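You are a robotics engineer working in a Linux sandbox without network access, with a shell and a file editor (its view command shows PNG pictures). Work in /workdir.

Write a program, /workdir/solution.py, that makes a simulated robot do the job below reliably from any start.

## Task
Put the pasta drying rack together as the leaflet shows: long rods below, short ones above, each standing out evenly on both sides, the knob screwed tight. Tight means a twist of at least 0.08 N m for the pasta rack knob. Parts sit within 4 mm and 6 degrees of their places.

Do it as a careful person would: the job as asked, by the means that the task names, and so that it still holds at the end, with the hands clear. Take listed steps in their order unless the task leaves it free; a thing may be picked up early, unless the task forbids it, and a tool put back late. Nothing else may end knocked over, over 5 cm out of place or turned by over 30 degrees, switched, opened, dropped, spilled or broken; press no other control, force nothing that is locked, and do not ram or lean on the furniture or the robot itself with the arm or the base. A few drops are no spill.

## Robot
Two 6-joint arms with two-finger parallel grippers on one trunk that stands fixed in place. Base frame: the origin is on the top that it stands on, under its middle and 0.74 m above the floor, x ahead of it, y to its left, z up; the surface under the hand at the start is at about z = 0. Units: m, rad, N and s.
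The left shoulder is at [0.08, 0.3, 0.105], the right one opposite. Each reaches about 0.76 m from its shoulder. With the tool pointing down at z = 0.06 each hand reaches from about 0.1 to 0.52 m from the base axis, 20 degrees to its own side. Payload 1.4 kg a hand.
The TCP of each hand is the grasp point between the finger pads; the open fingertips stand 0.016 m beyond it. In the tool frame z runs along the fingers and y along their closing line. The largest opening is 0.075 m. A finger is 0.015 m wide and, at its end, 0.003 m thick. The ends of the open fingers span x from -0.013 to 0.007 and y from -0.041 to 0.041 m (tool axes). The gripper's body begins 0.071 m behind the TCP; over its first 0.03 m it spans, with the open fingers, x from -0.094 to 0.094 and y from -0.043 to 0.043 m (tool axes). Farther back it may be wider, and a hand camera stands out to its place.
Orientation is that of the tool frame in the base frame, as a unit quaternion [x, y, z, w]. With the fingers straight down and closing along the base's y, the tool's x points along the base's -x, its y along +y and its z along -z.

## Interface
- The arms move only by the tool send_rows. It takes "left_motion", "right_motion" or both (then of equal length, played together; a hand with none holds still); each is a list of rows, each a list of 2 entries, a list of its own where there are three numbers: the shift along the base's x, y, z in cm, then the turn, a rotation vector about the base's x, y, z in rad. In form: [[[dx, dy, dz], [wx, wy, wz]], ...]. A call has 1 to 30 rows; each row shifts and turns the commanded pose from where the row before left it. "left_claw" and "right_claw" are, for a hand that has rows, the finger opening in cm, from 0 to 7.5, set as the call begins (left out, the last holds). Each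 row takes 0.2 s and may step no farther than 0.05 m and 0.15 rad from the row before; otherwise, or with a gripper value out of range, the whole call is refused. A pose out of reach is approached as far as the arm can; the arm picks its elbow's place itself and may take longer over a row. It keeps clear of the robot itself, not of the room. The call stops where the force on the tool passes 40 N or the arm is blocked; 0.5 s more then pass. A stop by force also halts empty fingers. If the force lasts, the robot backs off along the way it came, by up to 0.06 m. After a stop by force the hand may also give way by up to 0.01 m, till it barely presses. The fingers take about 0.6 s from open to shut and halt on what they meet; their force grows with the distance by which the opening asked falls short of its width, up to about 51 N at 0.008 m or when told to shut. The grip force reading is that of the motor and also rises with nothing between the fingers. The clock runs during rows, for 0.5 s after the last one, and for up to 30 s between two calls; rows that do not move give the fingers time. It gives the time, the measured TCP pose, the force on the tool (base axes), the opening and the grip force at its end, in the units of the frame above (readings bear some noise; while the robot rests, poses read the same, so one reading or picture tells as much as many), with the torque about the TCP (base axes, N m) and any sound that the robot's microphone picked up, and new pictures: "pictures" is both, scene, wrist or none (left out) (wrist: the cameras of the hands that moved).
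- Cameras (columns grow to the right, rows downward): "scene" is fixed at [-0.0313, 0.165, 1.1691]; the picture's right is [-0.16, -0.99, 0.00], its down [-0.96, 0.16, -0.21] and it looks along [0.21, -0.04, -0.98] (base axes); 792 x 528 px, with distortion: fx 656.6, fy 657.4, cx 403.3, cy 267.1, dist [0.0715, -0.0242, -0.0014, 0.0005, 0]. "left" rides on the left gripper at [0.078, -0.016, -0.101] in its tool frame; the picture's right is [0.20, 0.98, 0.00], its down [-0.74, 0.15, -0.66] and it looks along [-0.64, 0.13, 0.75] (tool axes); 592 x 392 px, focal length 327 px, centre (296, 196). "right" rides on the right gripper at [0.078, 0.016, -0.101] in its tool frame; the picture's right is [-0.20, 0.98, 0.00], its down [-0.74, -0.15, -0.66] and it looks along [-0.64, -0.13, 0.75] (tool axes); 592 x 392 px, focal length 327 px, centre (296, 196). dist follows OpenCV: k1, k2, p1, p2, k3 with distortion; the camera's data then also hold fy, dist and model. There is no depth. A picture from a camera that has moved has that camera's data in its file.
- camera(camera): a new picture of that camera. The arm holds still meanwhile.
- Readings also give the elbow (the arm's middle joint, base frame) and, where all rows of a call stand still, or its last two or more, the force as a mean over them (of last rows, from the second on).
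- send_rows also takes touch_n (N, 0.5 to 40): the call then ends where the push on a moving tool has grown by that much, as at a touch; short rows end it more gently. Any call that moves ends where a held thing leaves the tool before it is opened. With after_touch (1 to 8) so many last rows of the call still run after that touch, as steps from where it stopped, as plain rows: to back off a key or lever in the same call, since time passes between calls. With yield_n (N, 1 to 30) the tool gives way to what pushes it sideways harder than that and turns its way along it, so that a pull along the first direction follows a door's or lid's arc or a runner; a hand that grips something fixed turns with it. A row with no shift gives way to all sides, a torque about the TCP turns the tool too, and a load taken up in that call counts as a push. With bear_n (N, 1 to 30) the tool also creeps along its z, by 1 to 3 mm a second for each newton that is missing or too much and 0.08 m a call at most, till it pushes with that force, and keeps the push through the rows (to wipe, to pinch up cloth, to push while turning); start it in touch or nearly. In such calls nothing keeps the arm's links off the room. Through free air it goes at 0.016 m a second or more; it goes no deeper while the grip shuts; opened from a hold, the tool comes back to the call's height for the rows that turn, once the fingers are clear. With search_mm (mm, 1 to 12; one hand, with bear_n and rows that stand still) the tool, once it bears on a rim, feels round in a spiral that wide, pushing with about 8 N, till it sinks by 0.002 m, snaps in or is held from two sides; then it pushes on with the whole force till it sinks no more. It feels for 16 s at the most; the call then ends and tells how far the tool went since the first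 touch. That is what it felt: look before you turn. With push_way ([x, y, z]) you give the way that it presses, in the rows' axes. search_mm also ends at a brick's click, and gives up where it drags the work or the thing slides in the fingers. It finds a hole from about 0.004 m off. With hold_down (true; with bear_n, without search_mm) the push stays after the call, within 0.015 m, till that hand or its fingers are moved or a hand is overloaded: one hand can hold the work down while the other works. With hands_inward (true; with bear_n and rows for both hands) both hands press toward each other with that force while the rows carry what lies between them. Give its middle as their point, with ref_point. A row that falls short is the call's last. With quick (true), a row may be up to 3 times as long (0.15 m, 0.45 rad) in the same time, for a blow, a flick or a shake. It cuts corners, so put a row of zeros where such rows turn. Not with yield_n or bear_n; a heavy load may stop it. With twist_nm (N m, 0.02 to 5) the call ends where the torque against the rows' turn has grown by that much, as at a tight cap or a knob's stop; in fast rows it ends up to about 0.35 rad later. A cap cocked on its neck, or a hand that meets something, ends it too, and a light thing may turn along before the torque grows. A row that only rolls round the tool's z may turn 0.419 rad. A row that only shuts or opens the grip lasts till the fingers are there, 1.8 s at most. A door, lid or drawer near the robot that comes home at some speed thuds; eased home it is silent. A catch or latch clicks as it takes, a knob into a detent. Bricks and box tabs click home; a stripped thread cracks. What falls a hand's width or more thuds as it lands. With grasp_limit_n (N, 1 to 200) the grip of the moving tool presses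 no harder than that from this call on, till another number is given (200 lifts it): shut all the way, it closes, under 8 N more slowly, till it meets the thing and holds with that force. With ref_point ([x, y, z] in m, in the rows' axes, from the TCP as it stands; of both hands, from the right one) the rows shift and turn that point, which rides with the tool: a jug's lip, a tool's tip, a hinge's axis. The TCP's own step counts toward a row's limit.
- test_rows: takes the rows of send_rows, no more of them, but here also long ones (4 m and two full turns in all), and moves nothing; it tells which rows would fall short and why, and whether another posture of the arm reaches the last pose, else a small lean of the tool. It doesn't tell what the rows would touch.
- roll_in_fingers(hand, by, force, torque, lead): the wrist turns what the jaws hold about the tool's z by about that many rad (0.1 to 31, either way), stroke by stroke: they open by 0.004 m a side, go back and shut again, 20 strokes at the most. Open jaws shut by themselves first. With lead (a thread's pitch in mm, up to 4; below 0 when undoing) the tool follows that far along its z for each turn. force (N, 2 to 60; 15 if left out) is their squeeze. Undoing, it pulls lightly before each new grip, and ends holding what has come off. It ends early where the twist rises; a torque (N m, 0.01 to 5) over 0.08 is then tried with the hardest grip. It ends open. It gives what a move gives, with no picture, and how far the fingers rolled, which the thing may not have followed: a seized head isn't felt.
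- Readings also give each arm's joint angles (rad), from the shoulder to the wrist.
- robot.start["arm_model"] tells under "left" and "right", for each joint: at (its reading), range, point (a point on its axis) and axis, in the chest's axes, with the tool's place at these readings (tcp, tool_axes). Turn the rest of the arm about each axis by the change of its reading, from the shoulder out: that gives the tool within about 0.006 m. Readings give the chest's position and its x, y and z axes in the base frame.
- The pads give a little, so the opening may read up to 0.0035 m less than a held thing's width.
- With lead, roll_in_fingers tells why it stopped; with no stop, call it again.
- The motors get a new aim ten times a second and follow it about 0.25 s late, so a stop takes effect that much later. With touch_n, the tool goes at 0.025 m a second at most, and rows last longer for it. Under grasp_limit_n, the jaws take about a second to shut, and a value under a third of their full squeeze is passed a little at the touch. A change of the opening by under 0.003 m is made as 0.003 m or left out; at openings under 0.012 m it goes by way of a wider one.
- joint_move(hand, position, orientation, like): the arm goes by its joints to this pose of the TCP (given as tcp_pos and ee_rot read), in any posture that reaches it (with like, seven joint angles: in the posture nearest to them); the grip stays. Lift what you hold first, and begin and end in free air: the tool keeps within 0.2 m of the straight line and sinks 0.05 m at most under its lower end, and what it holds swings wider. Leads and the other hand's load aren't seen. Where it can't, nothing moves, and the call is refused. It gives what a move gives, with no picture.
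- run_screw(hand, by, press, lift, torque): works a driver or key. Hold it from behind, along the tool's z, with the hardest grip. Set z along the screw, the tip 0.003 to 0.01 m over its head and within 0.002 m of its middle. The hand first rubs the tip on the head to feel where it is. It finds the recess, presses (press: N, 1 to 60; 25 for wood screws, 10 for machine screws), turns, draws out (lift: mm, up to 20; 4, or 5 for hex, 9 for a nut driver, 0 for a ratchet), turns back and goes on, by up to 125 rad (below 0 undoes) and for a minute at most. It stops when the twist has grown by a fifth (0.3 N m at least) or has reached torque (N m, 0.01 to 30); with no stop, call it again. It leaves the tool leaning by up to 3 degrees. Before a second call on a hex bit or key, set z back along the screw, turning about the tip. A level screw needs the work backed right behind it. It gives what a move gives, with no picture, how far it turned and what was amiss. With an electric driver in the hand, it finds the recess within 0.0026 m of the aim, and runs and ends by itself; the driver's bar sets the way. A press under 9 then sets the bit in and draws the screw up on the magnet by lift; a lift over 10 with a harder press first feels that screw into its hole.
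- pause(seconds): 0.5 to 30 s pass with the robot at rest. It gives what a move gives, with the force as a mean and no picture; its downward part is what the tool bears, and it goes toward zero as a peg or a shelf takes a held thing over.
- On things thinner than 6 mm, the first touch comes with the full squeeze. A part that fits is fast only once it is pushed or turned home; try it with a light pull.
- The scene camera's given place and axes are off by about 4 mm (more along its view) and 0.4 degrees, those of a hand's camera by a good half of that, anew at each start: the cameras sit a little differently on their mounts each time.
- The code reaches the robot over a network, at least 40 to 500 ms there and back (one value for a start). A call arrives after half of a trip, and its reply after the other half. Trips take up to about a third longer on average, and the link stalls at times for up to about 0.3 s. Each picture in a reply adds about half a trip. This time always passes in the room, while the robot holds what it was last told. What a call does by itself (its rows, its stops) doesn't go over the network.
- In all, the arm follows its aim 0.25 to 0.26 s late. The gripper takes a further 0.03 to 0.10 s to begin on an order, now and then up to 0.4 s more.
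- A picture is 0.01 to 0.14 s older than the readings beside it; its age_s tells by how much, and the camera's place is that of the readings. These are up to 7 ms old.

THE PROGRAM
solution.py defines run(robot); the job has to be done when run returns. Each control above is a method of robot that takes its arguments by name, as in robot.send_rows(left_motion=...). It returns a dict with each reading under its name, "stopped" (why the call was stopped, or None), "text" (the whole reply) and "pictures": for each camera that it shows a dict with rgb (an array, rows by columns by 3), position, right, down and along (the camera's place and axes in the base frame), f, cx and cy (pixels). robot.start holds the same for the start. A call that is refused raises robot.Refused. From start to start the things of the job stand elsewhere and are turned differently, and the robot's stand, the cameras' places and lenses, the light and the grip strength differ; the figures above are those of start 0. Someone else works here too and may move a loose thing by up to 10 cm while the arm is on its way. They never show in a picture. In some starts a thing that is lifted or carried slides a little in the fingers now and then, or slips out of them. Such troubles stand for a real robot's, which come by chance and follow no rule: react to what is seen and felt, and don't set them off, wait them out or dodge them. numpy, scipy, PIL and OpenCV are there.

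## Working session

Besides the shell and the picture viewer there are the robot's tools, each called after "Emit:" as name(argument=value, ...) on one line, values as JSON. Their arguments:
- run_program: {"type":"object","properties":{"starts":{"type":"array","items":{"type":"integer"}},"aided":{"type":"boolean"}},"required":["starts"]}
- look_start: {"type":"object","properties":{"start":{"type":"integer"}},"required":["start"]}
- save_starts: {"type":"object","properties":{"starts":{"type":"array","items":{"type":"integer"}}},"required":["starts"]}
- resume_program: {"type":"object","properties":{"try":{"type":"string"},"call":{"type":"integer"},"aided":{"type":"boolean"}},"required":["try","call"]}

Start 0 reads:
time_s: 0.0
left_tcp_pos: [0.3989, 0.2946, 0.1233]
left_ee_rot: [-0.001, 1.0, -0.004, -0.002]
left_contact_force: [0.1, 0.6, 0.1]
left_torque: [0.06, 0.04, 0.02]
left_gripper_width: 0.0749
left_gripper_force: 0.0
left_joint angles: [0.01, 0.44, 0.0, 1.293, 1.412, 1.562, 0.012]
left_elbow: [0.192, 0.2991, 0.344]
right_tcp_pos: [0.395, -0.295, 0.1276]
right_ee_rot: [0.002, 1.0, 0.005, -0.015]
right_contact_force: [-0.6, -0.4, 0.8]
right_torque: [0.0, 0.0, -0.01]
right_gripper_width: 0.0749
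right_gripper_force: 0.1
right_joint angles: [0.009, 0.45, 0.0, 1.267, 1.454, 1.56, 0.01]
right_elbow: [0.195, -0.2992, 0.3431]
chest position: [-0.0001, 0.0001, 0.105]
chest axes: [[1.0, 0.0, 0.0], [0.0, 1.0, 0.0], [0.0, 0.0, 1.0]]
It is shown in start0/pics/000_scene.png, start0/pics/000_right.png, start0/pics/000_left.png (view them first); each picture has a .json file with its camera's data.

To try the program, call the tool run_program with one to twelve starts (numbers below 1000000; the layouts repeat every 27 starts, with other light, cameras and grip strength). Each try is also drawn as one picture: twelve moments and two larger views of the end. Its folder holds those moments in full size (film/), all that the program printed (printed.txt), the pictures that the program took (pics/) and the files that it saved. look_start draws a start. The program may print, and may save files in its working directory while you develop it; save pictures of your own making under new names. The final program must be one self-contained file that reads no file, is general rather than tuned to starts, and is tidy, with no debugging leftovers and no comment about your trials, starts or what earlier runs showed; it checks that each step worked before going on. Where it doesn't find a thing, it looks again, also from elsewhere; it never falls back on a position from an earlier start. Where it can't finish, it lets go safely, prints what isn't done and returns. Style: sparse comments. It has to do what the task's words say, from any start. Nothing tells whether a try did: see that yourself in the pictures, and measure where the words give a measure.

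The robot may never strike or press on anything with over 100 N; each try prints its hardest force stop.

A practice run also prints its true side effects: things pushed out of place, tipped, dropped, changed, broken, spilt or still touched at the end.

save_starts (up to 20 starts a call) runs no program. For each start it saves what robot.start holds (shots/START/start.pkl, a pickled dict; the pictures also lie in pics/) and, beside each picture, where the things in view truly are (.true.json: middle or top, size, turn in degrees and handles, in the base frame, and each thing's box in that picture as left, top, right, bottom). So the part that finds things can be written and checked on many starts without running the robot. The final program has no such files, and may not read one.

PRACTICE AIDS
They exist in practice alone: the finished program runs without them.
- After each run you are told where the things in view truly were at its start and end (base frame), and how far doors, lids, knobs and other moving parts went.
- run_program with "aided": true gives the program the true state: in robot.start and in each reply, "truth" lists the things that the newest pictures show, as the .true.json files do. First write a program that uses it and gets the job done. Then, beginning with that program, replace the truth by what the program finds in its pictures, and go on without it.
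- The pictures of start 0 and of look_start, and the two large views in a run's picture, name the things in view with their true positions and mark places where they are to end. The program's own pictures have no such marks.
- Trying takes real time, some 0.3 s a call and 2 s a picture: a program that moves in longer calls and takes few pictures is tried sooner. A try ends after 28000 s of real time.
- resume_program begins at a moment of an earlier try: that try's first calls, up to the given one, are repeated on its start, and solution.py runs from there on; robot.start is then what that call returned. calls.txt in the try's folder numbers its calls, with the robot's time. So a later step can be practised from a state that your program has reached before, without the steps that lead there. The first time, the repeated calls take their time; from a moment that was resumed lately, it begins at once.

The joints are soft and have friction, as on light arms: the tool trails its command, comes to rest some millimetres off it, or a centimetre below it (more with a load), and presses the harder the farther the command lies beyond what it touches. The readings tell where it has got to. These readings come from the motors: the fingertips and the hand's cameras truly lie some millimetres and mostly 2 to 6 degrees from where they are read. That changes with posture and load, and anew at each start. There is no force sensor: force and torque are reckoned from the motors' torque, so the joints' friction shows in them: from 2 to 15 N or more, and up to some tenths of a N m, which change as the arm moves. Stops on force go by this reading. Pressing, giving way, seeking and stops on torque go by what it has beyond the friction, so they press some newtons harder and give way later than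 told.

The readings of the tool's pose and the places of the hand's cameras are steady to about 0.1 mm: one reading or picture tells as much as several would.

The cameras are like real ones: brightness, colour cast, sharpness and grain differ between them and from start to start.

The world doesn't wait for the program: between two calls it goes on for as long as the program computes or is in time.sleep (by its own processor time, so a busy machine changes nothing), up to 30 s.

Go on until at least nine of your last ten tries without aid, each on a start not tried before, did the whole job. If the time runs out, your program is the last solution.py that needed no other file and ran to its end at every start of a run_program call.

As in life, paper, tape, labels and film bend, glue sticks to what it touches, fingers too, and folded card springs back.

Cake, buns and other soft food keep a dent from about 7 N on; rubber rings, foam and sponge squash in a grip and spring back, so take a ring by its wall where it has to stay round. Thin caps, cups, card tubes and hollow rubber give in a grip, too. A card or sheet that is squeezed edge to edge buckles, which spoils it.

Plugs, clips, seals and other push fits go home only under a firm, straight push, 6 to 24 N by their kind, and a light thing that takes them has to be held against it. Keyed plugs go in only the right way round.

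```bash
cd /workdir; ls -laR . | head -50; cat start0/pics/*.json; nproc; python3 -V
```

```text
.:
total 16
drwxr-xr-x  4 agent agent 4096 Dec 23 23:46 .
drwxr-xr-x 22 root  root  4096 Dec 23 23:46 ..
drwxr-xr-x  2 agent agent 4096 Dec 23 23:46 pics
drwxr-xr-x  3 agent agent 4096 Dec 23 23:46 start0

./pics:
total 8
drwxr-xr-x 2 agent agent 4096 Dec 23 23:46 .
drwxr-xr-x 4 agent agent 4096 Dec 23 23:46 ..

./start0:
total 12
drwxr-xr-x 3 agent agent 4096 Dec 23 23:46 .
drwxr-xr-x 4 agent agent 4096 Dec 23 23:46 ..
drwxr-xr-x 2 agent agent 4096 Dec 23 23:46 pics

./start0/pics:
total 1068
drwxr-xr-x 2 agent agent   4096 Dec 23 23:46 .
drwxr-xr-x 3 agent agent   4096 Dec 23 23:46 ..
-rw-r--r-- 1 agent agent    197 Jan  1  1970 000_left.json
-rw-r--r-- 1 agent agent 296602 Jan  1  1970 000_left.png
-rw-r--r-- 1 agent agent    198 Jan  1  1970 000_right.json
-rw-r--r-- 1 agent agent 265687 Jan  1  1970 000_right.png
-rw-r--r-- 1 agent agent    276 Jan  1  1970 000_scene.json
-rw-r--r-- 1 agent agent 506120 Jan  1  1970 000_scene.png
{"position": [0.3213, 0.2791, 0.2248], "right": [-0.2049, 0.9787, -0.0067], "down": [0.741, 0.1596, 0.6522], "along": [0.6395, 0.1286, -0.758], "f": 327.0, "cx": 296.0, "cy": 196.0, "age_s": 0.038}{"position": [0.32, -0.2809, 0.2304], "right": [0.2061, 0.9785, 0.0042], "down": [0.7576, -0.1623, 0.6322], "along": [0.6194, -0.1271, -0.7748], "f": 327.0, "cx": 296.0, "cy": 196.0, "age_s": 0.033}{"position": [-0.0313, 0.165, 1.1691], "right": [-0.1646, -0.9864, 0.0], "down": [-0.9634, 0.1607, -0.2146], "along": [0.2117, -0.0353, -0.9767], "f": 656.6, "cx": 403.3, "cy": 267.1, "fy": 657.4, "dist": [0.0715, -0.0242, -0.0014, 0.0005, 0], "model": "radial", "age_s": 0.1}2
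Python 3.13.15
```

View /workdir/start0/pics/000_scene.png

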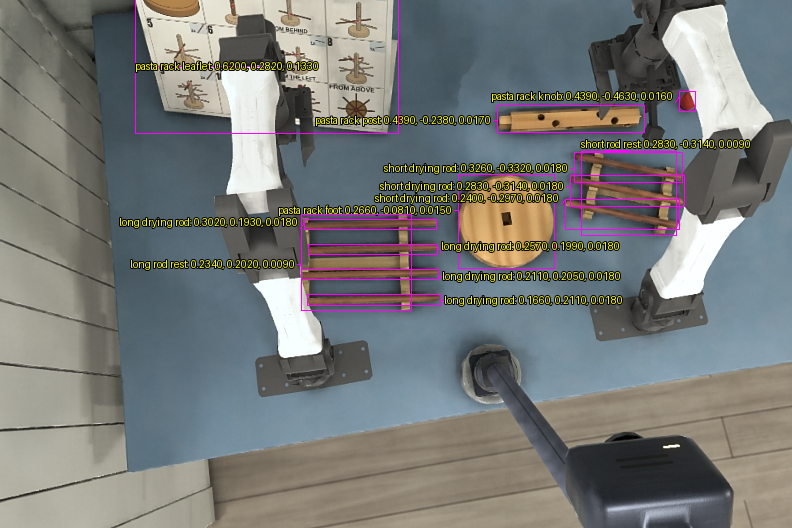

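View /workdir/start0/pics/000_right.png

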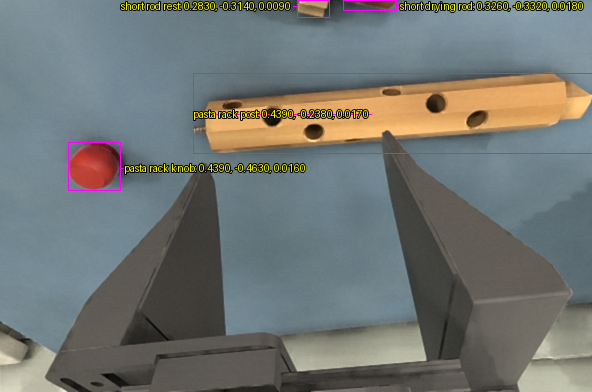

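View /workdir/start0/pics/000_left.png

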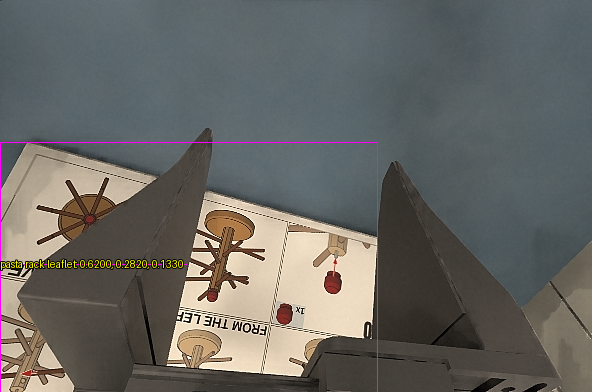

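Emit:
save_starts(starts=[0,1,2,3,4,5,6,7,8,9,10,11,12,13])

```text
shots/0: start.pkl, pics/000_scene.true.json, pics/000_right.true.json, pics/000_left.true.json
shots/1: start.pkl, pics/000_scene.true.json, pics/000_right.true.json, pics/000_left.true.json
shots/2: start.pkl, pics/000_scene.true.json, pics/000_right.true.json, pics/000_left.true.json
shots/3: start.pkl, pics/000_scene.true.json, pics/000_right.true.json, pics/000_left.true.json
shots/4: start.pkl, pics/000_scene.true.json, pics/000_right.true.json, pics/000_left.true.json
shots/5: start.pkl, pics/000_scene.true.json, pics/000_right.true.json, pics/000_left.true.json
shots/6: start.pkl, pics/000_scene.true.json, pics/000_right.true.json, pics/000_left.true.json
shots/7: start.pkl, pics/000_scene.true.json, pics/000_right.true.json, pics/000_left.true.json
shots/8: start.pkl, pics/000_scene.true.json, pics/000_right.true.json, pics/000_left.true.json
shots/9: start.pkl, pics/000_scene.true.json, pics/000_right.true.json, pics/000_left.true.json
shots/10: start.pkl, pics/000_scene.true.json, pics/000_right.true.json, pics/000_left.true.json
shots/11: start.pkl, pics/000_scene.true.json, pics/000_right.true.json, pics/000_left.true.json
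shots/12: start.pkl, pics/000_scene.true.json, pics/000_right.true.json, pics/000_left.true.json
shots/13: start.pkl, pics/000_scene.true.json, pics/000_right.true.json, pics/000_left.true.json
```

Emit:
look_start(start=1)

```text
time_s: 0.0
left_tcp_pos: [0.3937, 0.2948, 0.1194]
left_ee_rot: [-0.002, 1.0, -0.005, -0.012]
left_contact_force: [0.4, -0.8, 0.7]
left_torque: [0.02, -0.03, -0.02]
left_gripper_width: 0.075
left_gripper_force: 0.0
left_joint angles: [0.009, 0.436, 0.0, 1.316, 1.412, 1.559, 0.012]
left_elbow: [0.1922, 0.2991, 0.344]
right_tcp_pos: [0.3983, -0.2948, 0.1208]
right_ee_rot: [-0.002, 1.0, 0.006, -0.011]
right_contact_force: [0.2, -0.1, 0.3]
right_torque: [-0.01, -0.03, 0.02]
right_gripper_width: 0.075
right_gripper_force: 0.1
right_joint angles: [0.009, 0.456, 0.0, 1.285, 1.424, 1.559, 0.005]
right_elbow: [0.196, -0.2989, 0.342]
chest position: [-0.0, 0.0001, 0.105]
chest axes: [[1.0, 0.0, 0.0], [0.0, 1.0, 0.0], [0.0, 0.0, 1.0]]
pictures: runs/002_start1/pics/000_scene.png, runs/002_start1/pics/000_right.png, runs/002_start1/pics/000_left.png
```

Emit:
save_starts(starts=[14,15,16,17,18,19,20,21,22,23,24,25,26])

```text
shots/14: start.pkl, pics/000_scene.true.json, pics/000_right.true.json, pics/000_left.true.json
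shots/15: start.pkl, pics/000_scene.true.json, pics/000_right.true.json, pics/000_left.true.json
shots/16: start.pkl, pics/000_scene.true.json, pics/000_right.true.json, pics/000_left.true.json
shots/17: start.pkl, pics/000_scene.true.json, pics/000_right.true.json, pics/000_left.true.json
shots/18: start.pkl, pics/000_scene.true.json, pics/000_right.true.json, pics/000_left.true.json
shots/19: start.pkl, pics/000_scene.true.json, pics/000_right.true.json, pics/000_left.true.json
shots/20: start.pkl, pics/000_scene.true.json, pics/000_right.true.json, pics/000_left.true.json
shots/21: start.pkl, pics/000_scene.true.json, pics/000_right.true.json, pics/000_left.true.json
shots/22: start.pkl, pics/000_scene.true.json, pics/000_right.true.json, pics/000_left.true.json
shots/23: start.pkl, pics/000_scene.true.json, pics/000_right.true.json, pics/000_left.true.json
shots/24: start.pkl, pics/000_scene.true.json, pics/000_right.true.json, pics/000_left.true.json
shots/25: start.pkl, pics/000_scene.true.json, pics/000_right.true.json, pics/000_left.true.json
shots/26: start.pkl, pics/000_scene.true.json, pics/000_right.true.json, pics/000_left.true.json
```

```bash
cd /workdir; cat shots/0/pics/000_scene.true.json; echo; cat shots/0/pics/000_right.true.json; echo; python3 -c "
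import pickle
d=pickle.load(open('shots/0/start.pkl','rb'))
for k,v in d.items():
    if k=='pictures':
        for c,p in v.items(): print(c,{a:(b if a!='rgb' else b.shape) for a,b in p.items()})
    else: print(k,v)
"; ls shots/0 shots/0/pics; pip list 2>/dev/null
```

```text
{"time_s": 0.0, "things": [{"name": "pasta rack foot", "centre": [0.266, -0.081, 0.015], "size": [0.17, 0.17, 0.03], "yaw": 178.0, "tilt": 0, "foot_top_z": [0.0, 0.03], "box": [458, 174, 554, 268]}, {"name": "pasta rack post", "centre": [0.439, -0.238, 0.017], "size": [0.034, 0.034, 0.27], "yaw": -136.0, "tilt": 90, "foot_top_z": [0.0, 0.034], "box": [497, 105, 644, 132]}, {"name": "long drying rod", "centre": [0.166, 0.211, 0.018], "size": [0.3, 0.012, 0.012], "yaw": -97.0, "tilt": 0, "foot_top_z": [0.012, 0.024], "box": [307, 294, 440, 305]}, {"name": "long drying rod", "centre": [0.211, 0.205, 0.018], "size": [0.3, 0.012, 0.012], "yaw": -97.0, "tilt": 0, "foot_top_z": [0.012, 0.024], "box": [301, 269, 438, 279]}, {"name": "long drying rod", "centre": [0.257, 0.199, 0.018], "size": [0.3, 0.012, 0.012], "yaw": -97.0, "tilt": 0, "foot_top_z": [0.012, 0.024], "box": [308, 244, 437, 254]}, {"name": "long drying rod", "centre": [0.302, 0.193, 0.018], "size": [0.3, 0.012, 0.012], "yaw": -97.0, "tilt": 0, "foot_top_z": [0.012, 0.024], "box": [304, 219, 436, 229]}, {"name": "short drying rod", "centre": [0.24, -0.297, 0.018], "size": [0.22, 0.012, 0.012], "yaw": -112.0, "tilt": 0, "foot_top_z": [0.012, 0.024], "box": [565, 199, 679, 229]}, {"name": "short drying rod", "centre": [0.283, -0.314, 0.018], "size": [0.22, 0.012, 0.012], "yaw": -112.0, "tilt": 0, "foot_top_z": [0.012, 0.024], "box": [570, 175, 684, 206]}, {"name": "short drying rod", "centre": [0.326, -0.332, 0.018], "size": [0.22, 0.012, 0.012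], "yaw": -112.0, "tilt": 0, "foot_top_z": [0.012, 0.024], "box": [574, 152, 682, 182]}, {"name": "pasta rack knob", "centre": [0.439, -0.463, 0.016], "size": [0.032, 0.032, 0.031], "yaw": 177.0, "tilt": 0, "foot_top_z": [0.0, 0.031], "box": [679, 91, 695, 111]}, {"name": "short rod rest", "centre": [0.283, -0.314, 0.009], "size": [0.148, 0.128, 0.018], "yaw": -112.0, "tilt": 0, "foot_top_z": [0.0, 0.018], "box": [581, 151, 676, 235]}, {"name": "pasta rack leaflet", "centre": [0.62, 0.282, 0.133], "size": [0.42, 0.193, 0.265], "yaw": -105.0, "tilt": 0, "foot_top_z": [0.0, 0.265], "box": [135, -4, 398, 133]}, {"name": "long rod rest", "centre": [0.234, 0.202, 0.009], "size": [0.196, 0.174, 0.018], "yaw": -97.0, "tilt": 0, "foot_top_z": [0.0, 0.018], "box": [301, 214, 411, 310]}]}
{"time_s": 0.0, "things": [{"name": "pasta rack foot", "centre": [0.266, -0.081, 0.015], "size": [0.17, 0.17, 0.03], "yaw": 178.0, "tilt": 0, "foot_top_z": [0.0, 0.03]}, {"name": "pasta rack post", "centre": [0.439, -0.238, 0.017], "size": [0.034, 0.034, 0.27], "yaw": -136.0, "tilt": 90, "foot_top_z": [0.0, 0.034], "box": [193, 73, 592, 153]}, {"name": "long drying rod", "centre": [0.166, 0.211, 0.018], "size": [0.3, 0.012, 0.012], "yaw": -97.0, "tilt": 0, "foot_top_z": [0.012, 0.024]}, {"name": "long drying rod", "centre": [0.211, 0.205, 0.018], "size": [0.3, 0.012, 0.012], "yaw": -97.0, "tilt": 0, "foot_top_z": [0.012, 0.024]}, {"name": "long drying rod", "centre": [0.257, 0.199, 0.018], "size": [0.3, 0.012, 0.012], "yaw": -97.0, "tilt": 0, "foot_top_z": [0.012, 0.024]}, {"name": "long drying rod", "centre": [0.302, 0.193, 0.018], "size": [0.3, 0.012, 0.012], "yaw": -97.0, "tilt": 0, "foot_top_z": [0.012, 0.024]}, {"name": "short drying rod", "centre": [0.24, -0.297, 0.018], "size": [0.22, 0.012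, 0.012], "yaw": -112.0, "tilt": 0, "foot_top_z": [0.012, 0.024]}, {"name": "short drying rod", "centre": [0.283, -0.314, 0.018], "size": [0.22, 0.012, 0.012], "yaw": -112.0, "tilt": 0, "foot_top_z": [0.012, 0.024]}, {"name": "short drying rod", "centre": [0.326, -0.332, 0.018], "size": [0.22, 0.012, 0.012], "yaw": -112.0, "tilt": 0, "foot_top_z": [0.012, 0.024], "box": [343, 0, 396, 10]}, {"name": "pasta rack knob", "centre": [0.439, -0.463, 0.016], "size": [0.032, 0.032, 0.031], "yaw": 177.0, "tilt": 0, "foot_top_z": [0.0, 0.031], "box": [68, 142, 120, 190]}, {"name": "short rod rest", "centre": [0.283, -0.314, 0.009], "size": [0.148, 0.128, 0.018], "yaw": -112.0, "tilt": 0, "foot_top_z": [0.0, 0.018], "box": [297, 0, 329, 17]}, {"name": "pasta rack leaflet", "centre": [0.62, 0.282, 0.133], "size": [0.42, 0.193, 0.265], "yaw": -105.0, "tilt": 0, "foot_top_z": [0.0, 0.265]}, {"name": "long rod rest", "centre": [0.234, 0.202, 0.009], "size": [0.196, 0.174, 0.018], "yaw": -97.0, "tilt": 0, "foot_top_z": [0.0, 0.018]}]}
stopped None
text time_s: 0.0
left_tcp_pos: [0.3989, 0.2946, 0.1233]
left_ee_rot: [-0.001, 1.0, -0.004, -0.002]
left_contact_force: [0.1, 0.6, 0.1]
left_torque: [0.06, 0.04, 0.02]
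left_gripper_width: 0.0749
left_gripper_force: 0.0
left_joint angles: [0.01, 0.44, 0.0, 1.293, 1.412, 1.562, 0.012]
left_elbow: [0.192, 0.2991, 0.344]
right_tcp_pos: [0.395, -0.295, 0.1276]
right_ee_rot: [0.002, 1.0, 0.005, -0.015]
right_contact_force: [-0.6, -0.4, 0.8]
right_torque: [0.0, 0.0, -0.01]
right_gripper_width: 0.0749
right_gripper_force: 0.1
right_joint angles: [0.009, 0.45, 0.0, 1.267, 1.454, 1.56, 0.01]
right_elbow: [0.195, -0.2992, 0.3431]
chest position: [-0.0001, 0.0001, 0.105]
chest axes: [[1.0, 0.0, 0.0], [0.0, 1.0, 0.0], [0.0, 0.0, 1.0]]
time_s 0.0
left_tcp_pos [0.3989, 0.2946, 0.1233]
left_ee_rot [-0.001, 1.0, -0.004, -0.002]
left_contact_force [0.1, 0.6, 0.1]
left_torque [0.06, 0.04, 0.02]
left_gripper_width 0.0749
left_gripper_force 0.0
left_joint angles [0.01, 0.44, 0.0, 1.293, 1.412, 1.562, 0.012]
left_elbow [0.192, 0.2991, 0.344]
right_tcp_pos [0.395, -0.295, 0.1276]
right_ee_rot [0.002, 1.0, 0.005, -0.015]
right_contact_force [-0.6, -0.4, 0.8]
right_torque [0.0, 0.0, -0.01]
right_gripper_width 0.0749
right_gripper_force 0.1
right_joint angles [0.009, 0.45, 0.0, 1.267, 1.454, 1.56, 0.01]
right_elbow [0.195, -0.2992, 0.3431]
chest position [-0.0001, 0.0001, 0.105]
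chest axes [[1.0, 0.0, 0.0], [0.0, 1.0, 0.0], [0.0, 0.0, 1.0]]
scene {'position': array([-0.0313,  0.165 ,  1.1691]), 'right': array([-0.1646, -0.9864,  0.    ]), 'down': array([-0.9634,  0.1607, -0.2146]), 'along': array([ 0.2117, -0.0353, -0.9767]), 'f': 656.6, 'cx': 403.3, 'cy': 267.1, 'fy': 657.4, 'dist': array([ 0.0715, -0.0242, -0.0014,  0.0005,  0.    ]), 'model': 'radial', 'age_s': 0.1, 'rgb': (528, 792, 3)}
right {'position': array([ 0.32  , -0.2809,  0.2304]), 'right': array([0.2061, 0.9785, 0.0042]), 'down': array([ 0.7576, -0.1623,  0.6322]), 'along': array([ 0.6194, -0.1271, -0.7748]), 'f': 327.0, 'cx': 296.0, 'cy': 196.0, 'age_s': 0.033, 'rgb': (392, 592, 3)}
left {'position': array([0.3213, 0.2791, 0.2248]), 'right': array([-0.2049,  0.9787, -0.0067]), 'down': array([0.741 , 0.1596, 0.6522]), 'along': array([ 0.6395,  0.1286, -0.758 ]), 'f': 327.0, 'cx': 296.0, 'cy': 196.0, 'age_s': 0.038, 'rgb': (392, 592, 3)}
arm_model {'left': {'at': [0.00995, 0.4393, 0.0, 1.29399, 1.41145, 1.56207, 0.01187], 'range': [[-2.58309, 3.01942], [-1.53589, 2.05949], [0.0, 0.0], [0.03491, 3.05433], [-1.53589, 1.53589], [0.03491, 3.10669], [-2.05949, 2.05949]], 'point': [[0.06, 0.3, -0.0409], [0.08, 0.2998, 0.0], [0.08, 0.2998, 0.0], [0.1923, 0.2987, 0.239], [0.4437, 0.2962, 0.2586], [0.483, 0.2958, 0.1845], [0.4434, 0.2959, 0.1493]], 'axis': [[0.0, 0.0, -1.0], [0.0099, 1.0, 0.0], [0.0, 0.0, 0.0], [0.0099, 1.0, 0.0], [0.0099, 1.0, 0.0], [0.9999, -0.0099, -0.0031], [0.0032, 0.0086, 1.0]], 'slides': [False, False, False, False, False, False, False], 'tcp': [0.399, 0.2947, 0.0184], 'tool_axes': [[-1.0, -0.0021, 0.0032], [-0.0021, 1.0, -0.0086], [-0.0032, -0.0086, -1.0]]}, 'right': {'at': [0.00785, 0.45047, 0.0, 1.26676, 1.45368, 1.56032, 0.01117], 'range': [[-2.58309, 3.01942], [-1.53589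, 2.05949], [0.0, 0.0], [0.03491, 3.05433], [-1.53589, 1.53589], [0.03491, 3.10669], [-2.05949, 2.05949]], 'point': [[0.06, -0.3, -0.0409], [0.08, -0.2998, 0.0], [0.08, -0.2998, 0.0], [0.1949, -0.2989, 0.2377], [0.4461, -0.2969, 0.2613], [0.4834, -0.2967, 0.1862], [0.4429, -0.2966, 0.152]], 'axis': [[0.0, 0.0, 1.0], [-0.0079, 1.0, 0.0], [0.0, 0.0, 0.0], [-0.0079, 1.0, 0.0], [-0.0079, 1.0, 0.0], [-0.9995, -0.0079, 0.0293], [-0.0294, 0.0102, -0.9995]], 'slides': [False, False, False, False, False, False, False], 'tcp': [0.395, -0.2951, 0.0224], 'tool_axes': [[-0.9996, 0.0033, 0.0294], [0.0036, 0.9999, 0.0101], [-0.0294, 0.0102, -0.9995]]}}
shots/0:
pics
start.pkl

shots/0/pics:
000_left.json
000_left.png
000_left.true.json
000_right.json
000_right.png
000_right.true.json
000_scene.json
000_scene.png
000_scene.true.json
```

View /workdir/runs/002_start1/pics/000_scene.png

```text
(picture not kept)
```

```bash
cd /workdir; mkdir -p dev; cat > dev/survey.py <<'E'
import pickle,json,numpy as np,cv2
ims=[]
for s in range(27):
    d=pickle.load(open(f'shots/{s}/start.pkl','rb'))
    t=json.load(open(f'shots/{s}/pics/000_scene.true.json'))['things']
    print(s,'cam',d['pictures']['scene']['position'],d['pictures']['scene']['f'], 'sh',d['arm_model']['left']['point'][0],d['chest position'])
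    for o in t:
        if 'drying rod' in o['name']: continue
        print('   ',o['name'],o['centre'],o['size'],o['yaw'],o['tilt'])
    print('    rods',[(o['name'][:1],o['size']) for o in t if 'drying rod' in o['name']][::3], sum('long dr' in o['name'] for o in t), sum('short dr' in o['name'] for o in t))
    im=d['pictures']['scene']['rgb'][:,:,::-1].copy()
    cv2.putText(im,str(s),(10,500),0,1.5,(0,255,255),3)
    ims.append(im)
for k in range(0,27,6):
    g=ims[k:k+6]
    while len(g)<6: g.append(np.zeros_like(ims[0]))
    cv2.imwrite(f'dev/m{k//6}.png',np.vstack([np.hstack(g[i:i+2]) for i in (0,2,4)]))
E
python3 dev/survey.py
```

```text
0 cam [-0.0313  0.165   1.1691] 656.6 sh [0.06, 0.3, -0.0409] [-0.0001, 0.0001, 0.105]
    pasta rack foot [0.266, -0.081, 0.015] [0.17, 0.17, 0.03] 178.0 0
    pasta rack post [0.439, -0.238, 0.017] [0.034, 0.034, 0.27] -136.0 90
    pasta rack knob [0.439, -0.463, 0.016] [0.032, 0.032, 0.031] 177.0 0
    short rod rest [0.283, -0.314, 0.009] [0.148, 0.128, 0.018] -112.0 0
    pasta rack leaflet [0.62, 0.282, 0.133] [0.42, 0.193, 0.265] -105.0 0
    long rod rest [0.234, 0.202, 0.009] [0.196, 0.174, 0.018] -97.0 0
    rods [('l', [0.3, 0.012, 0.012]), ('l', [0.3, 0.012, 0.012]), ('s', [0.22, 0.012, 0.012])] 4 3
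1 cam [0.0053 0.2086 1.1352] 618.7 sh [0.06, 0.3, -0.0409] [-0.0, 0.0001, 0.105]
    pasta rack foot [0.217, 0.146, 0.015] [0.17, 0.17, 0.03] 161.0 0
    pasta rack post [0.555, -0.116, 0.017] [0.034, 0.034, 0.27] -121.0 90
    pasta rack knob [0.291, -0.343, 0.016] [0.032, 0.032, 0.031] -105.0 0
    pasta rack leaflet [0.581, 0.303, 0.133] [0.42, 0.193, 0.265] -97.0 0
    long rod rest [0.333, 0.43, 0.009] [0.196, 0.174, 0.018] -103.0 0
    short rod rest [0.182, -0.116, 0.009] [0.148, 0.128, 0.018] -57.0 0
    rods [('l', [0.3, 0.012, 0.012]), ('l', [0.3, 0.012, 0.012]), ('s', [0.22, 0.012, 0.012])] 4 3
2 cam [-0.0277  0.5722  0.9528] 594.6 sh [0.06, 0.3, -0.0409] [-0.0003, 0.0, 0.1051]
    pasta rack foot [0.256, 0.055, 0.015] [0.17, 0.17, 0.03] -67.0 0
    pasta rack post [0.479, -0.242, 0.017] [0.034, 0.034, 0.27] -105.0 90
    pasta rack knob [0.196, -0.45, 0.016] [0.032, 0.032, 0.031] -162.0 0
    long rod rest [0.317, 0.349, 0.009] [0.196, 0.174, 0.018] -74.0 0
    short rod rest [0.217, -0.226, 0.009] [0.148, 0.128, 0.018] -73.0 0
    pasta rack leaflet [0.664, 0.257, 0.133] [0.42, 0.193, 0.265] -96.0 0
    rods [('l', [0.3, 0.012, 0.012]), ('l', [0.3, 0.012, 0.012]), ('s', [0.22, 0.012, 0.012])] 4 3
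3 cam [-0.0955 -0.5157  0.774 ] 643.0 sh [0.06, 0.3, -0.0409] [-0.0001, 0.0, 0.1049]
    pasta rack foot [0.317, 0.25, 0.015] [0.17, 0.17, 0.03] -69.0 0
    pasta rack post [0.426, -0.048, 0.017] [0.034, 0.034, 0.27] -117.0 90
    pasta rack knob [0.593, 0.107, 0.016] [0.032, 0.032, 0.031] 50.0 0
    long rod rest [0.372, 0.547, 0.009] [0.196, 0.174, 0.018] -71.0 0
    short rod rest [0.186, -0.006, 0.009] [0.148, 0.128, 0.018] -66.0 0
    rods [('l', [0.3, 0.012, 0.012]), ('l', [0.3, 0.012, 0.012]), ('s', [0.22, 0.012, 0.012])] 4 3
4 cam [-0.386  -1.0044  1.3828] 699.8 sh [0.06, 0.3, -0.0409] [0.0, 0.0, 0.105]
    pasta rack foot [0.22, 0.058, 0.015] [0.17, 0.17, 0.03] -101.0 0
    pasta rack post [0.43, -0.195, 0.017] [0.034, 0.034, 0.27] -147.0 90
    pasta rack knob [0.255, -0.398, 0.016] [0.032, 0.032, 0.031] 63.0 0
    long rod rest [0.27, 0.339, 0.009] [0.196, 0.174, 0.018] -81.0 0
    pasta rack leaflet [0.579, 0.241, 0.133] [0.42, 0.193, 0.265] -84.0 0
    short rod rest [0.231, -0.223, 0.009] [0.148, 0.128, 0.018] -81.0 0
    rods [('l', [0.3, 0.012, 0.012]), ('l', [0.3, 0.012, 0.012]), ('s', [0.22, 0.012, 0.012])] 4 3
5 cam [-0.8196 -1.1615  1.0438] 699.8 sh [0.06, 0.3, -0.0409] [-0.0001, 0.0001, 0.1052]
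    pasta rack foot [0.246, -0.085, 0.015] [0.17, 0.17, 0.03] -124.0 0
    pasta rack post [0.465, -0.353, 0.017] [0.034, 0.034, 0.27] -127.0 90
    pasta rack knob [0.352, -0.49, 0.016] [0.032, 0.032, 0.031] 134.0 0
    short rod rest [0.299, -0.344, 0.009] [0.148, 0.128, 0.018] -66.0 0
    pasta rack leaflet [0.558, 0.167, 0.133] [0.42, 0.193, 0.265] -105.0 0
    long rod rest [0.23, 0.211, 0.009] [0.196, 0.174, 0.018] -78.0 0
    rods [('l', [0.3, 0.012, 0.012]), ('l', [0.3, 0.012, 0.012]), ('s', [0.22, 0.012, 0.012])] 4 3
6 cam [-0.2512 -1.3389  1.2172] 699.8 sh [0.06, 0.3, -0.0409] [-0.0001, -0.0001, 0.105]
    pasta rack foot [0.191, 0.043, 0.015] [0.17, 0.17, 0.03] -59.0 0
    pasta rack post [0.458, -0.225, 0.017] [0.034, 0.034, 0.27] -139.0 90
    pasta rack knob [0.356, -0.495, 0.016] [0.032, 0.032, 0.031] 121.0 0
    short rod rest [0.291, -0.249, 0.009] [0.148, 0.128, 0.018] -124.0 0
    long rod rest [0.28, 0.359, 0.009] [0.196, 0.174, 0.018] -76.0 0
    pasta rack leaflet [0.598, 0.163, 0.133] [0.42, 0.193, 0.265] -77.0 0
    rods [('l', [0.3, 0.012, 0.012]), ('l', [0.3, 0.012, 0.012]), ('s', [0.22, 0.012, 0.012])] 4 3
7 cam [-0.7547 -0.7488  0.5251] 699.8 sh [0.06, 0.3, -0.0409] [0.0001, -0.0001, 0.105]
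    pasta rack foot [0.198, 0.002, 0.015] [0.17, 0.17, 0.03] 59.0 0
    pasta rack post [0.517, -0.246, 0.017] [0.034, 0.034, 0.27] -150.0 90
    pasta rack knob [0.293, -0.435, 0.016] [0.032, 0.032, 0.031] 43.0 0
    short rod rest [0.295, -0.255, 0.009] [0.148, 0.128, 0.018] -99.0 0
    long rod rest [0.272, 0.297, 0.009] [0.196, 0.174, 0.018] -100.0 0
    pasta rack leaflet [0.587, 0.222, 0.133] [0.42, 0.193, 0.265] -108.0 0
    rods [('l', [0.3, 0.012, 0.012]), ('l', [0.3, 0.012, 0.012]), ('s', [0.22, 0.012, 0.012])] 4 3
8 cam [-0.0969 -0.6759  0.9203] 683.6 sh [0.06, 0.3, -0.0409] [-0.0, 0.0, 0.1051]
    pasta rack foot [0.289, -0.047, 0.015] [0.17, 0.17, 0.03] -22.0 0
    pasta rack post [0.443, -0.4, 0.017] [0.034, 0.034, 0.27] -120.0 90
    pasta rack knob [0.188, -0.264, 0.016] [0.032, 0.032, 0.031] 68.0 0
    short rod rest [0.306, -0.302, 0.009] [0.148, 0.128, 0.018] -94.0 0
    long rod rest [0.291, 0.268, 0.009] [0.196, 0.174, 0.018] -89.0 0
    pasta rack leaflet [0.583, 0.047, 0.133] [0.42, 0.193, 0.265] -93.0 0
    rods [('l', [0.3, 0.012, 0.012]), ('l', [0.3, 0.012, 0.012]), ('s', [0.22, 0.012, 0.012])] 4 3
9 cam [0.039  0.6259 0.9828] 546.3 sh [0.06, 0.3, -0.0409] [-0.0001, 0.0, 0.1051]
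    pasta rack foot [0.246, 0.059, 0.015] [0.17, 0.17, 0.03] -95.0 0
    pasta rack post [0.443, -0.197, 0.017] [0.034, 0.034, 0.27] -115.0 90
    pasta rack knob [0.181, -0.183, 0.016] [0.032, 0.032, 0.031] 107.0 0
    long rod rest [0.305, 0.37, 0.009] [0.196, 0.174, 0.018] -81.0 0
    short rod rest [0.294, -0.192, 0.009] [0.148, 0.128, 0.018] -87.0 0
    pasta rack leaflet [0.584, 0.183, 0.133] [0.42, 0.193, 0.265] -93.0 0
    rods [('l', [0.3, 0.012, 0.012]), ('l', [0.3, 0.012, 0.012]), ('s', [0.22, 0.012, 0.012])] 4 3
10 cam [-0.3087 -0.671   0.4853] 599.5 sh [0.06, 0.3, -0.0409] [0.0, 0.0, 0.1051]
    pasta rack foot [0.313, 0.05, 0.015] [0.17, 0.17, 0.03] -72.0 0
    pasta rack post [0.424, -0.307, 0.017] [0.034, 0.034, 0.27] -139.0 90
    pasta rack knob [0.632, -0.253, 0.016] [0.032, 0.032, 0.031] 106.0 0
    long rod rest [0.281, 0.351, 0.009] [0.196, 0.174, 0.018] -101.0 0
    pasta rack leaflet [0.563, 0.217, 0.133] [0.42, 0.193, 0.265] -88.0 0
    short rod rest [0.243, -0.239, 0.009] [0.148, 0.128, 0.018] -99.0 0
    rods [('l', [0.3, 0.012, 0.012]), ('l', [0.3, 0.012, 0.012]), ('s', [0.22, 0.012, 0.012])] 4 3
11 cam [-0.3429  0.5499  1.2057] 699.8 sh [0.06, 0.3, -0.0409] [-0.0001, 0.0, 0.1049]
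    pasta rack foot [0.266, 0.092, 0.015] [0.17, 0.17, 0.03] -171.0 0
    pasta rack post [0.451, -0.063, 0.017] [0.034, 0.034, 0.27] -139.0 90
    pasta rack knob [0.525, -0.029, 0.016] [0.032, 0.032, 0.031] 13.0 0
    long rod rest [0.296, 0.388, 0.009] [0.196, 0.174, 0.018] -89.0 0
    short rod rest [0.257, -0.161, 0.009] [0.148, 0.128, 0.018] -69.0 0
    pasta rack leaflet [0.646, 0.302, 0.133] [0.42, 0.193, 0.265] -80.0 0
    rods [('l', [0.3, 0.012, 0.012]), ('l', [0.3, 0.012, 0.012]), ('s', [0.22, 0.012, 0.012])] 4 3
12 cam [-0.4528  1.031   1.0007] 699.8 sh [0.06, 0.3, -0.0409] [0.0, 0.0, 0.1049]
    pasta rack foot [0.393, 0.245, 0.015] [0.17, 0.17, 0.03] 178.0 0
    pasta rack post [0.401, -0.09, 0.017] [0.034, 0.034, 0.27] -129.0 90
    pasta rack knob [0.262, -0.211, 0.016] [0.032, 0.032, 0.031] 141.0 0
    pasta rack leaflet [0.636, 0.472, 0.133] [0.42, 0.193, 0.265] -95.0 0
    short rod rest [0.223, 0.047, 0.009] [0.148, 0.128, 0.018] -119.0 0
    long rod rest [0.268, 0.57, 0.009] [0.196, 0.174, 0.018] -82.0 0
    rods [('l', [0.3, 0.012, 0.012]), ('l', [0.3, 0.012, 0.012]), ('s', [0.22, 0.012, 0.012])] 4 3
13 cam [-0.4685 -0.5557  1.2112] 699.8 sh [0.06, 0.3, -0.0409] [-0.0, -0.0001, 0.1051]
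    pasta rack foot [0.263, -0.021, 0.015] [0.17, 0.17, 0.03] 178.0 0
    pasta rack post [0.442, -0.306, 0.017] [0.034, 0.034, 0.27] -119.0 90
    pasta rack knob [0.46, -0.133, 0.016] [0.032, 0.032, 0.031] 100.0 0
    long rod rest [0.348, 0.303, 0.009] [0.196, 0.174, 0.018] -80.0 0
    short rod rest [0.259, -0.249, 0.009] [0.148, 0.128, 0.018] -100.0 0
    pasta rack leaflet [0.597, 0.386, 0.133] [0.42, 0.193, 0.265] -99.0 0
    rods [('l', [0.3, 0.012, 0.012]), ('l', [0.3, 0.012, 0.012]), ('s', [0.22, 0.012, 0.012])] 4 3
14 cam [-0.172  -0.5411  0.8142] 607.1 sh [0.06, 0.3, -0.0409] [0.0001, -0.0, 0.1051]
    pasta rack foot [0.21, 0.175, 0.015] [0.17, 0.17, 0.03] -180.0 0
    pasta rack post [0.427, -0.178, 0.017] [0.034, 0.034, 0.27] -151.0 90
    pasta rack knob [0.238, -0.277, 0.016] [0.032, 0.032, 0.031] -113.0 0
    long rod rest [0.295, 0.479, 0.009] [0.196, 0.174, 0.018] -81.0 0
    short rod rest [0.237, -0.088, 0.009] [0.148, 0.128, 0.018] -76.0 0
    pasta rack leaflet [0.529, 0.393, 0.133] [0.42, 0.193, 0.265] -94.0 0
    rods [('l', [0.3, 0.012, 0.012]), ('l', [0.3, 0.012, 0.012]), ('s', [0.22, 0.012, 0.012])] 4 3
15 cam [-0.1121  0.7287  1.2314] 699.8 sh [0.06, 0.3, -0.0409] [-0.0, 0.0, 0.105]
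    pasta rack foot [0.389, -0.037, 0.015] [0.17, 0.17, 0.03] -101.0 0
    pasta rack post [0.47, -0.329, 0.017] [0.034, 0.034, 0.27] -149.0 90
    pasta rack knob [0.342, -0.566, 0.016] [0.032, 0.032, 0.031] -57.0 0
    long rod rest [0.371, 0.272, 0.009] [0.196, 0.174, 0.018] -107.0 0
    short rod rest [0.201, -0.164, 0.009] [0.148, 0.128, 0.018] -94.0 0
    pasta rack leaflet [0.679, 0.205, 0.133] [0.42, 0.193, 0.265] -90.0 0
    rods [('l', [0.3, 0.012, 0.012]), ('l', [0.3, 0.012, 0.012]), ('s', [0.22, 0.012, 0.012])] 4 3
16 cam [-0.6375 -0.6356  1.4676] 699.8 sh [0.06, 0.3, -0.0409] [0.0, -0.0001, 0.1049]
    pasta rack foot [0.275, 0.041, 0.015] [0.17, 0.17, 0.03] 4.0 0
    pasta rack post [0.49, -0.118, 0.017] [0.034, 0.034, 0.27] -157.0 90
    pasta rack knob [0.516, -0.314, 0.016] [0.032, 0.032, 0.031] 148.0 0
    short rod rest [0.29, -0.236, 0.009] [0.148, 0.128, 0.018] -64.0 0
    long rod rest [0.278, 0.368, 0.009] [0.196, 0.174, 0.018] -81.0 0
    pasta rack leaflet [0.617, 0.322, 0.133] [0.42, 0.193, 0.265] -107.0 0
    rods [('l', [0.3, 0.012, 0.012]), ('l', [0.3, 0.012, 0.012]), ('s', [0.22, 0.012, 0.012])] 4 3
17 cam [-0.2056 -0.2102  1.4118] 699.8 sh [0.06, 0.3, -0.0409] [0.0, 0.0001, 0.105]
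    pasta rack foot [0.288, -0.056, 0.015] [0.17, 0.17, 0.03] -45.0 0
    pasta rack post [0.447, -0.357, 0.017] [0.034, 0.034, 0.27] -130.0 90
    pasta rack knob [0.572, -0.392, 0.016] [0.032, 0.032, 0.031] 141.0 0
    long rod rest [0.291, 0.281, 0.009] [0.196, 0.174, 0.018] -104.0 0
    pasta rack leaflet [0.55, 0.186, 0.133] [0.42, 0.193, 0.265] -95.0 0
    short rod rest [0.249, -0.376, 0.009] [0.148, 0.128, 0.018] -66.0 0
    rods [('l', [0.3, 0.012, 0.012]), ('l', [0.3, 0.012, 0.012]), ('s', [0.22, 0.012, 0.012])] 4 3
18 cam [-0.4216  0.7576  0.4302] 645.6 sh [0.06, 0.3, -0.0409] [-0.0, -0.0001, 0.1052]
    pasta rack foot [0.331, 0.035, 0.015] [0.17, 0.17, 0.03] 97.0 0
    pasta rack post [0.459, -0.254, 0.017] [0.034, 0.034, 0.27] -122.0 90
    pasta rack knob [0.367, -0.374, 0.016] [0.032, 0.032, 0.031] 88.0 0
    long rod rest [0.291, 0.365, 0.009] [0.196, 0.174, 0.018] -77.0 0
    pasta rack leaflet [0.626, 0.293, 0.133] [0.42, 0.193, 0.265] -74.0 0
    short rod rest [0.216, -0.208, 0.009] [0.148, 0.128, 0.018] -82.0 0
    rods [('l', [0.3, 0.012, 0.012]), ('l', [0.3, 0.012, 0.012]), ('s', [0.22, 0.012, 0.012])] 4 3
19 cam [0.0769 1.0517 1.0679] 680.3 sh [0.06, 0.3, -0.0409] [0.0001, -0.0001, 0.1052]
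    pasta rack foot [0.377, 0.041, 0.015] [0.17, 0.17, 0.03] 31.0 0
    pasta rack post [0.54, -0.226, 0.017] [0.034, 0.034, 0.27] -114.0 90
    pasta rack knob [0.305, -0.406, 0.016] [0.032, 0.032, 0.031] -7.0 0
    short rod rest [0.385, -0.282, 0.009] [0.148, 0.128, 0.018] -109.0 0
    long rod rest [0.257, 0.361, 0.009] [0.196, 0.174, 0.018] -104.0 0
    pasta rack leaflet [0.645, 0.184, 0.133] [0.42, 0.193, 0.265] -100.0 0
    rods [('l', [0.3, 0.012, 0.012]), ('l', [0.3, 0.012, 0.012]), ('s', [0.22, 0.012, 0.012])] 4 3
20 cam [0.0091 0.3686 1.1058] 515.6 sh [0.06, 0.3, -0.0409] [-0.0001, -0.0, 0.1049]
    pasta rack foot [0.321, 0.056, 0.015] [0.17, 0.17, 0.03] 172.0 0
    pasta rack post [0.547, -0.185, 0.017] [0.034, 0.034, 0.27] -136.0 90
    pasta rack knob [0.334, -0.403, 0.016] [0.032, 0.032, 0.031] -128.0 0
    short rod rest [0.364, -0.238, 0.009] [0.148, 0.128, 0.018] -71.0 0
    long rod rest [0.282, 0.382, 0.009] [0.196, 0.174, 0.018] -69.0 0
    pasta rack leaflet [0.644, 0.35, 0.133] [0.42, 0.193, 0.265] -97.0 0
    rods [('l', [0.3, 0.012, 0.012]), ('l', [0.3, 0.012, 0.012]), ('s', [0.22, 0.012, 0.012])] 4 3
21 cam [0.0027 0.0167 1.1949] 576.6 sh [0.06, 0.3, -0.0409] [0.0, 0.0, 0.105]
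    pasta rack foot [0.299, 0.037, 0.015] [0.17, 0.17, 0.03] 127.0 0
    pasta rack post [0.516, -0.254, 0.017] [0.034, 0.034, 0.27] -129.0 90
    pasta rack knob [0.377, -0.464, 0.016] [0.032, 0.032, 0.031] 132.0 0
    long rod rest [0.381, 0.368, 0.009] [0.196, 0.174, 0.018] -84.0 0
    short rod rest [0.239, -0.244, 0.009] [0.148, 0.128, 0.018] -120.0 0
    pasta rack leaflet [0.632, 0.355, 0.133] [0.42, 0.193, 0.265] -90.0 0
    rods [('l', [0.3, 0.012, 0.012]), ('l', [0.3, 0.012, 0.012]), ('s', [0.22, 0.012, 0.012])] 4 3
22 cam [-0.1202  0.4552  1.2894] 699.8 sh [0.06, 0.3, -0.0409] [-0.0001, -0.0001, 0.1051]
    pasta rack foot [0.39, -0.264, 0.015] [0.17, 0.17, 0.03] -66.0 0
    pasta rack post [0.431, -0.558, 0.017] [0.034, 0.034, 0.27] -115.0 90
    pasta rack knob [0.645, -0.463, 0.016] [0.032, 0.032, 0.031] -92.0 0
    long rod rest [0.255, 0.072, 0.009] [0.196, 0.174, 0.018] -87.0 0
    short rod rest [0.253, -0.553, 0.009] [0.148, 0.128, 0.018] -92.0 0
    pasta rack leaflet [0.645, -0.001, 0.133] [0.42, 0.193, 0.265] -98.0 0
    rods [('l', [0.3, 0.012, 0.012]), ('l', [0.3, 0.012, 0.012]), ('s', [0.22, 0.012, 0.012])] 4 3
23 cam [-0.7794  0.3402  0.9954] 699.8 sh [0.06, 0.3, -0.0409] [0.0001, -0.0, 0.1051]
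    pasta rack foot [0.262, -0.274, 0.015] [0.17, 0.17, 0.03] -78.0 0
    pasta rack post [0.486, -0.571, 0.017] [0.034, 0.034, 0.27] -101.0 90
    pasta rack knob [0.205, -0.565, 0.016] [0.032, 0.032, 0.031] 41.0 0
    short rod rest [0.318, -0.571, 0.009] [0.148, 0.128, 0.018] -89.0 0
    long rod rest [0.221, 0.019, 0.009] [0.196, 0.174, 0.018] -112.0 0
    pasta rack leaflet [0.599, -0.031, 0.133] [0.42, 0.193, 0.265] -70.0 0
    rods [('l', [0.3, 0.012, 0.012]), ('l', [0.3, 0.012, 0.012]), ('s', [0.22, 0.012, 0.012])] 4 3
24 cam [-0.0873  0.8153  0.9629] 529.5 sh [0.06, 0.3, -0.0409] [0.0004, -0.0, 0.105]
    pasta rack foot [0.315, 0.23, 0.015] [0.17, 0.17, 0.03] 115.0 0
    pasta rack post [0.41, -0.097, 0.017] [0.034, 0.034, 0.27] -128.0 90
    pasta rack knob [0.485, 0.049, 0.016] [0.032, 0.032, 0.031] -71.0 0
    short rod rest [0.25, -0.04, 0.009] [0.148, 0.128, 0.018] -120.0 0
    pasta rack leaflet [0.582, 0.566, 0.133] [0.42, 0.193, 0.265] -82.0 0
    long rod rest [0.205, 0.552, 0.009] [0.196, 0.174, 0.018] -73.0 0
    rods [('l', [0.3, 0.012, 0.012]), ('l', [0.3, 0.012, 0.012]), ('s', [0.22, 0.012, 0.012])] 4 3
25 cam [-0.2157 -0.4874  0.8499] 629.3 sh [0.06, 0.3, -0.0409] [0.0001, -0.0002, 0.105]
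    pasta rack foot [0.227, 0.061, 0.015] [0.17, 0.17, 0.03] 33.0 0
    pasta rack post [0.404, -0.209, 0.017] [0.034, 0.034, 0.27] -121.0 90
    pasta rack knob [0.297, -0.39, 0.016] [0.032, 0.032, 0.031] 82.0 0
    long rod rest [0.344, 0.355, 0.009] [0.196, 0.174, 0.018] -95.0 0
    pasta rack leaflet [0.577, 0.238, 0.133] [0.42, 0.193, 0.265] -93.0 0
    short rod rest [0.255, -0.183, 0.009] [0.148, 0.128, 0.018] -89.0 0
    rods [('l', [0.3, 0.012, 0.012]), ('l', [0.3, 0.012, 0.012]), ('s', [0.22, 0.012, 0.012])] 4 3
26 cam [-0.259  -0.6228  1.0993] 699.8 sh [0.06, 0.3, -0.0409] [-0.0, -0.0002, 0.1051]
    pasta rack foot [0.375, 0.159, 0.015] [0.17, 0.17, 0.03] -101.0 0
    pasta rack post [0.437, -0.094, 0.017] [0.034, 0.034, 0.27] -122.0 90
    pasta rack knob [0.081, -0.114, 0.016] [0.032, 0.032, 0.031] 64.0 0
    long rod rest [0.24, 0.464, 0.009] [0.196, 0.174, 0.018] -113.0 0
    short rod rest [0.289, -0.087, 0.009] [0.148, 0.128, 0.018] -84.0 0
    rods [('l', [0.3, 0.012, 0.012]), ('l', [0.3, 0.012, 0.012]), ('s', [0.22, 0.012, 0.012])] 4 3
```

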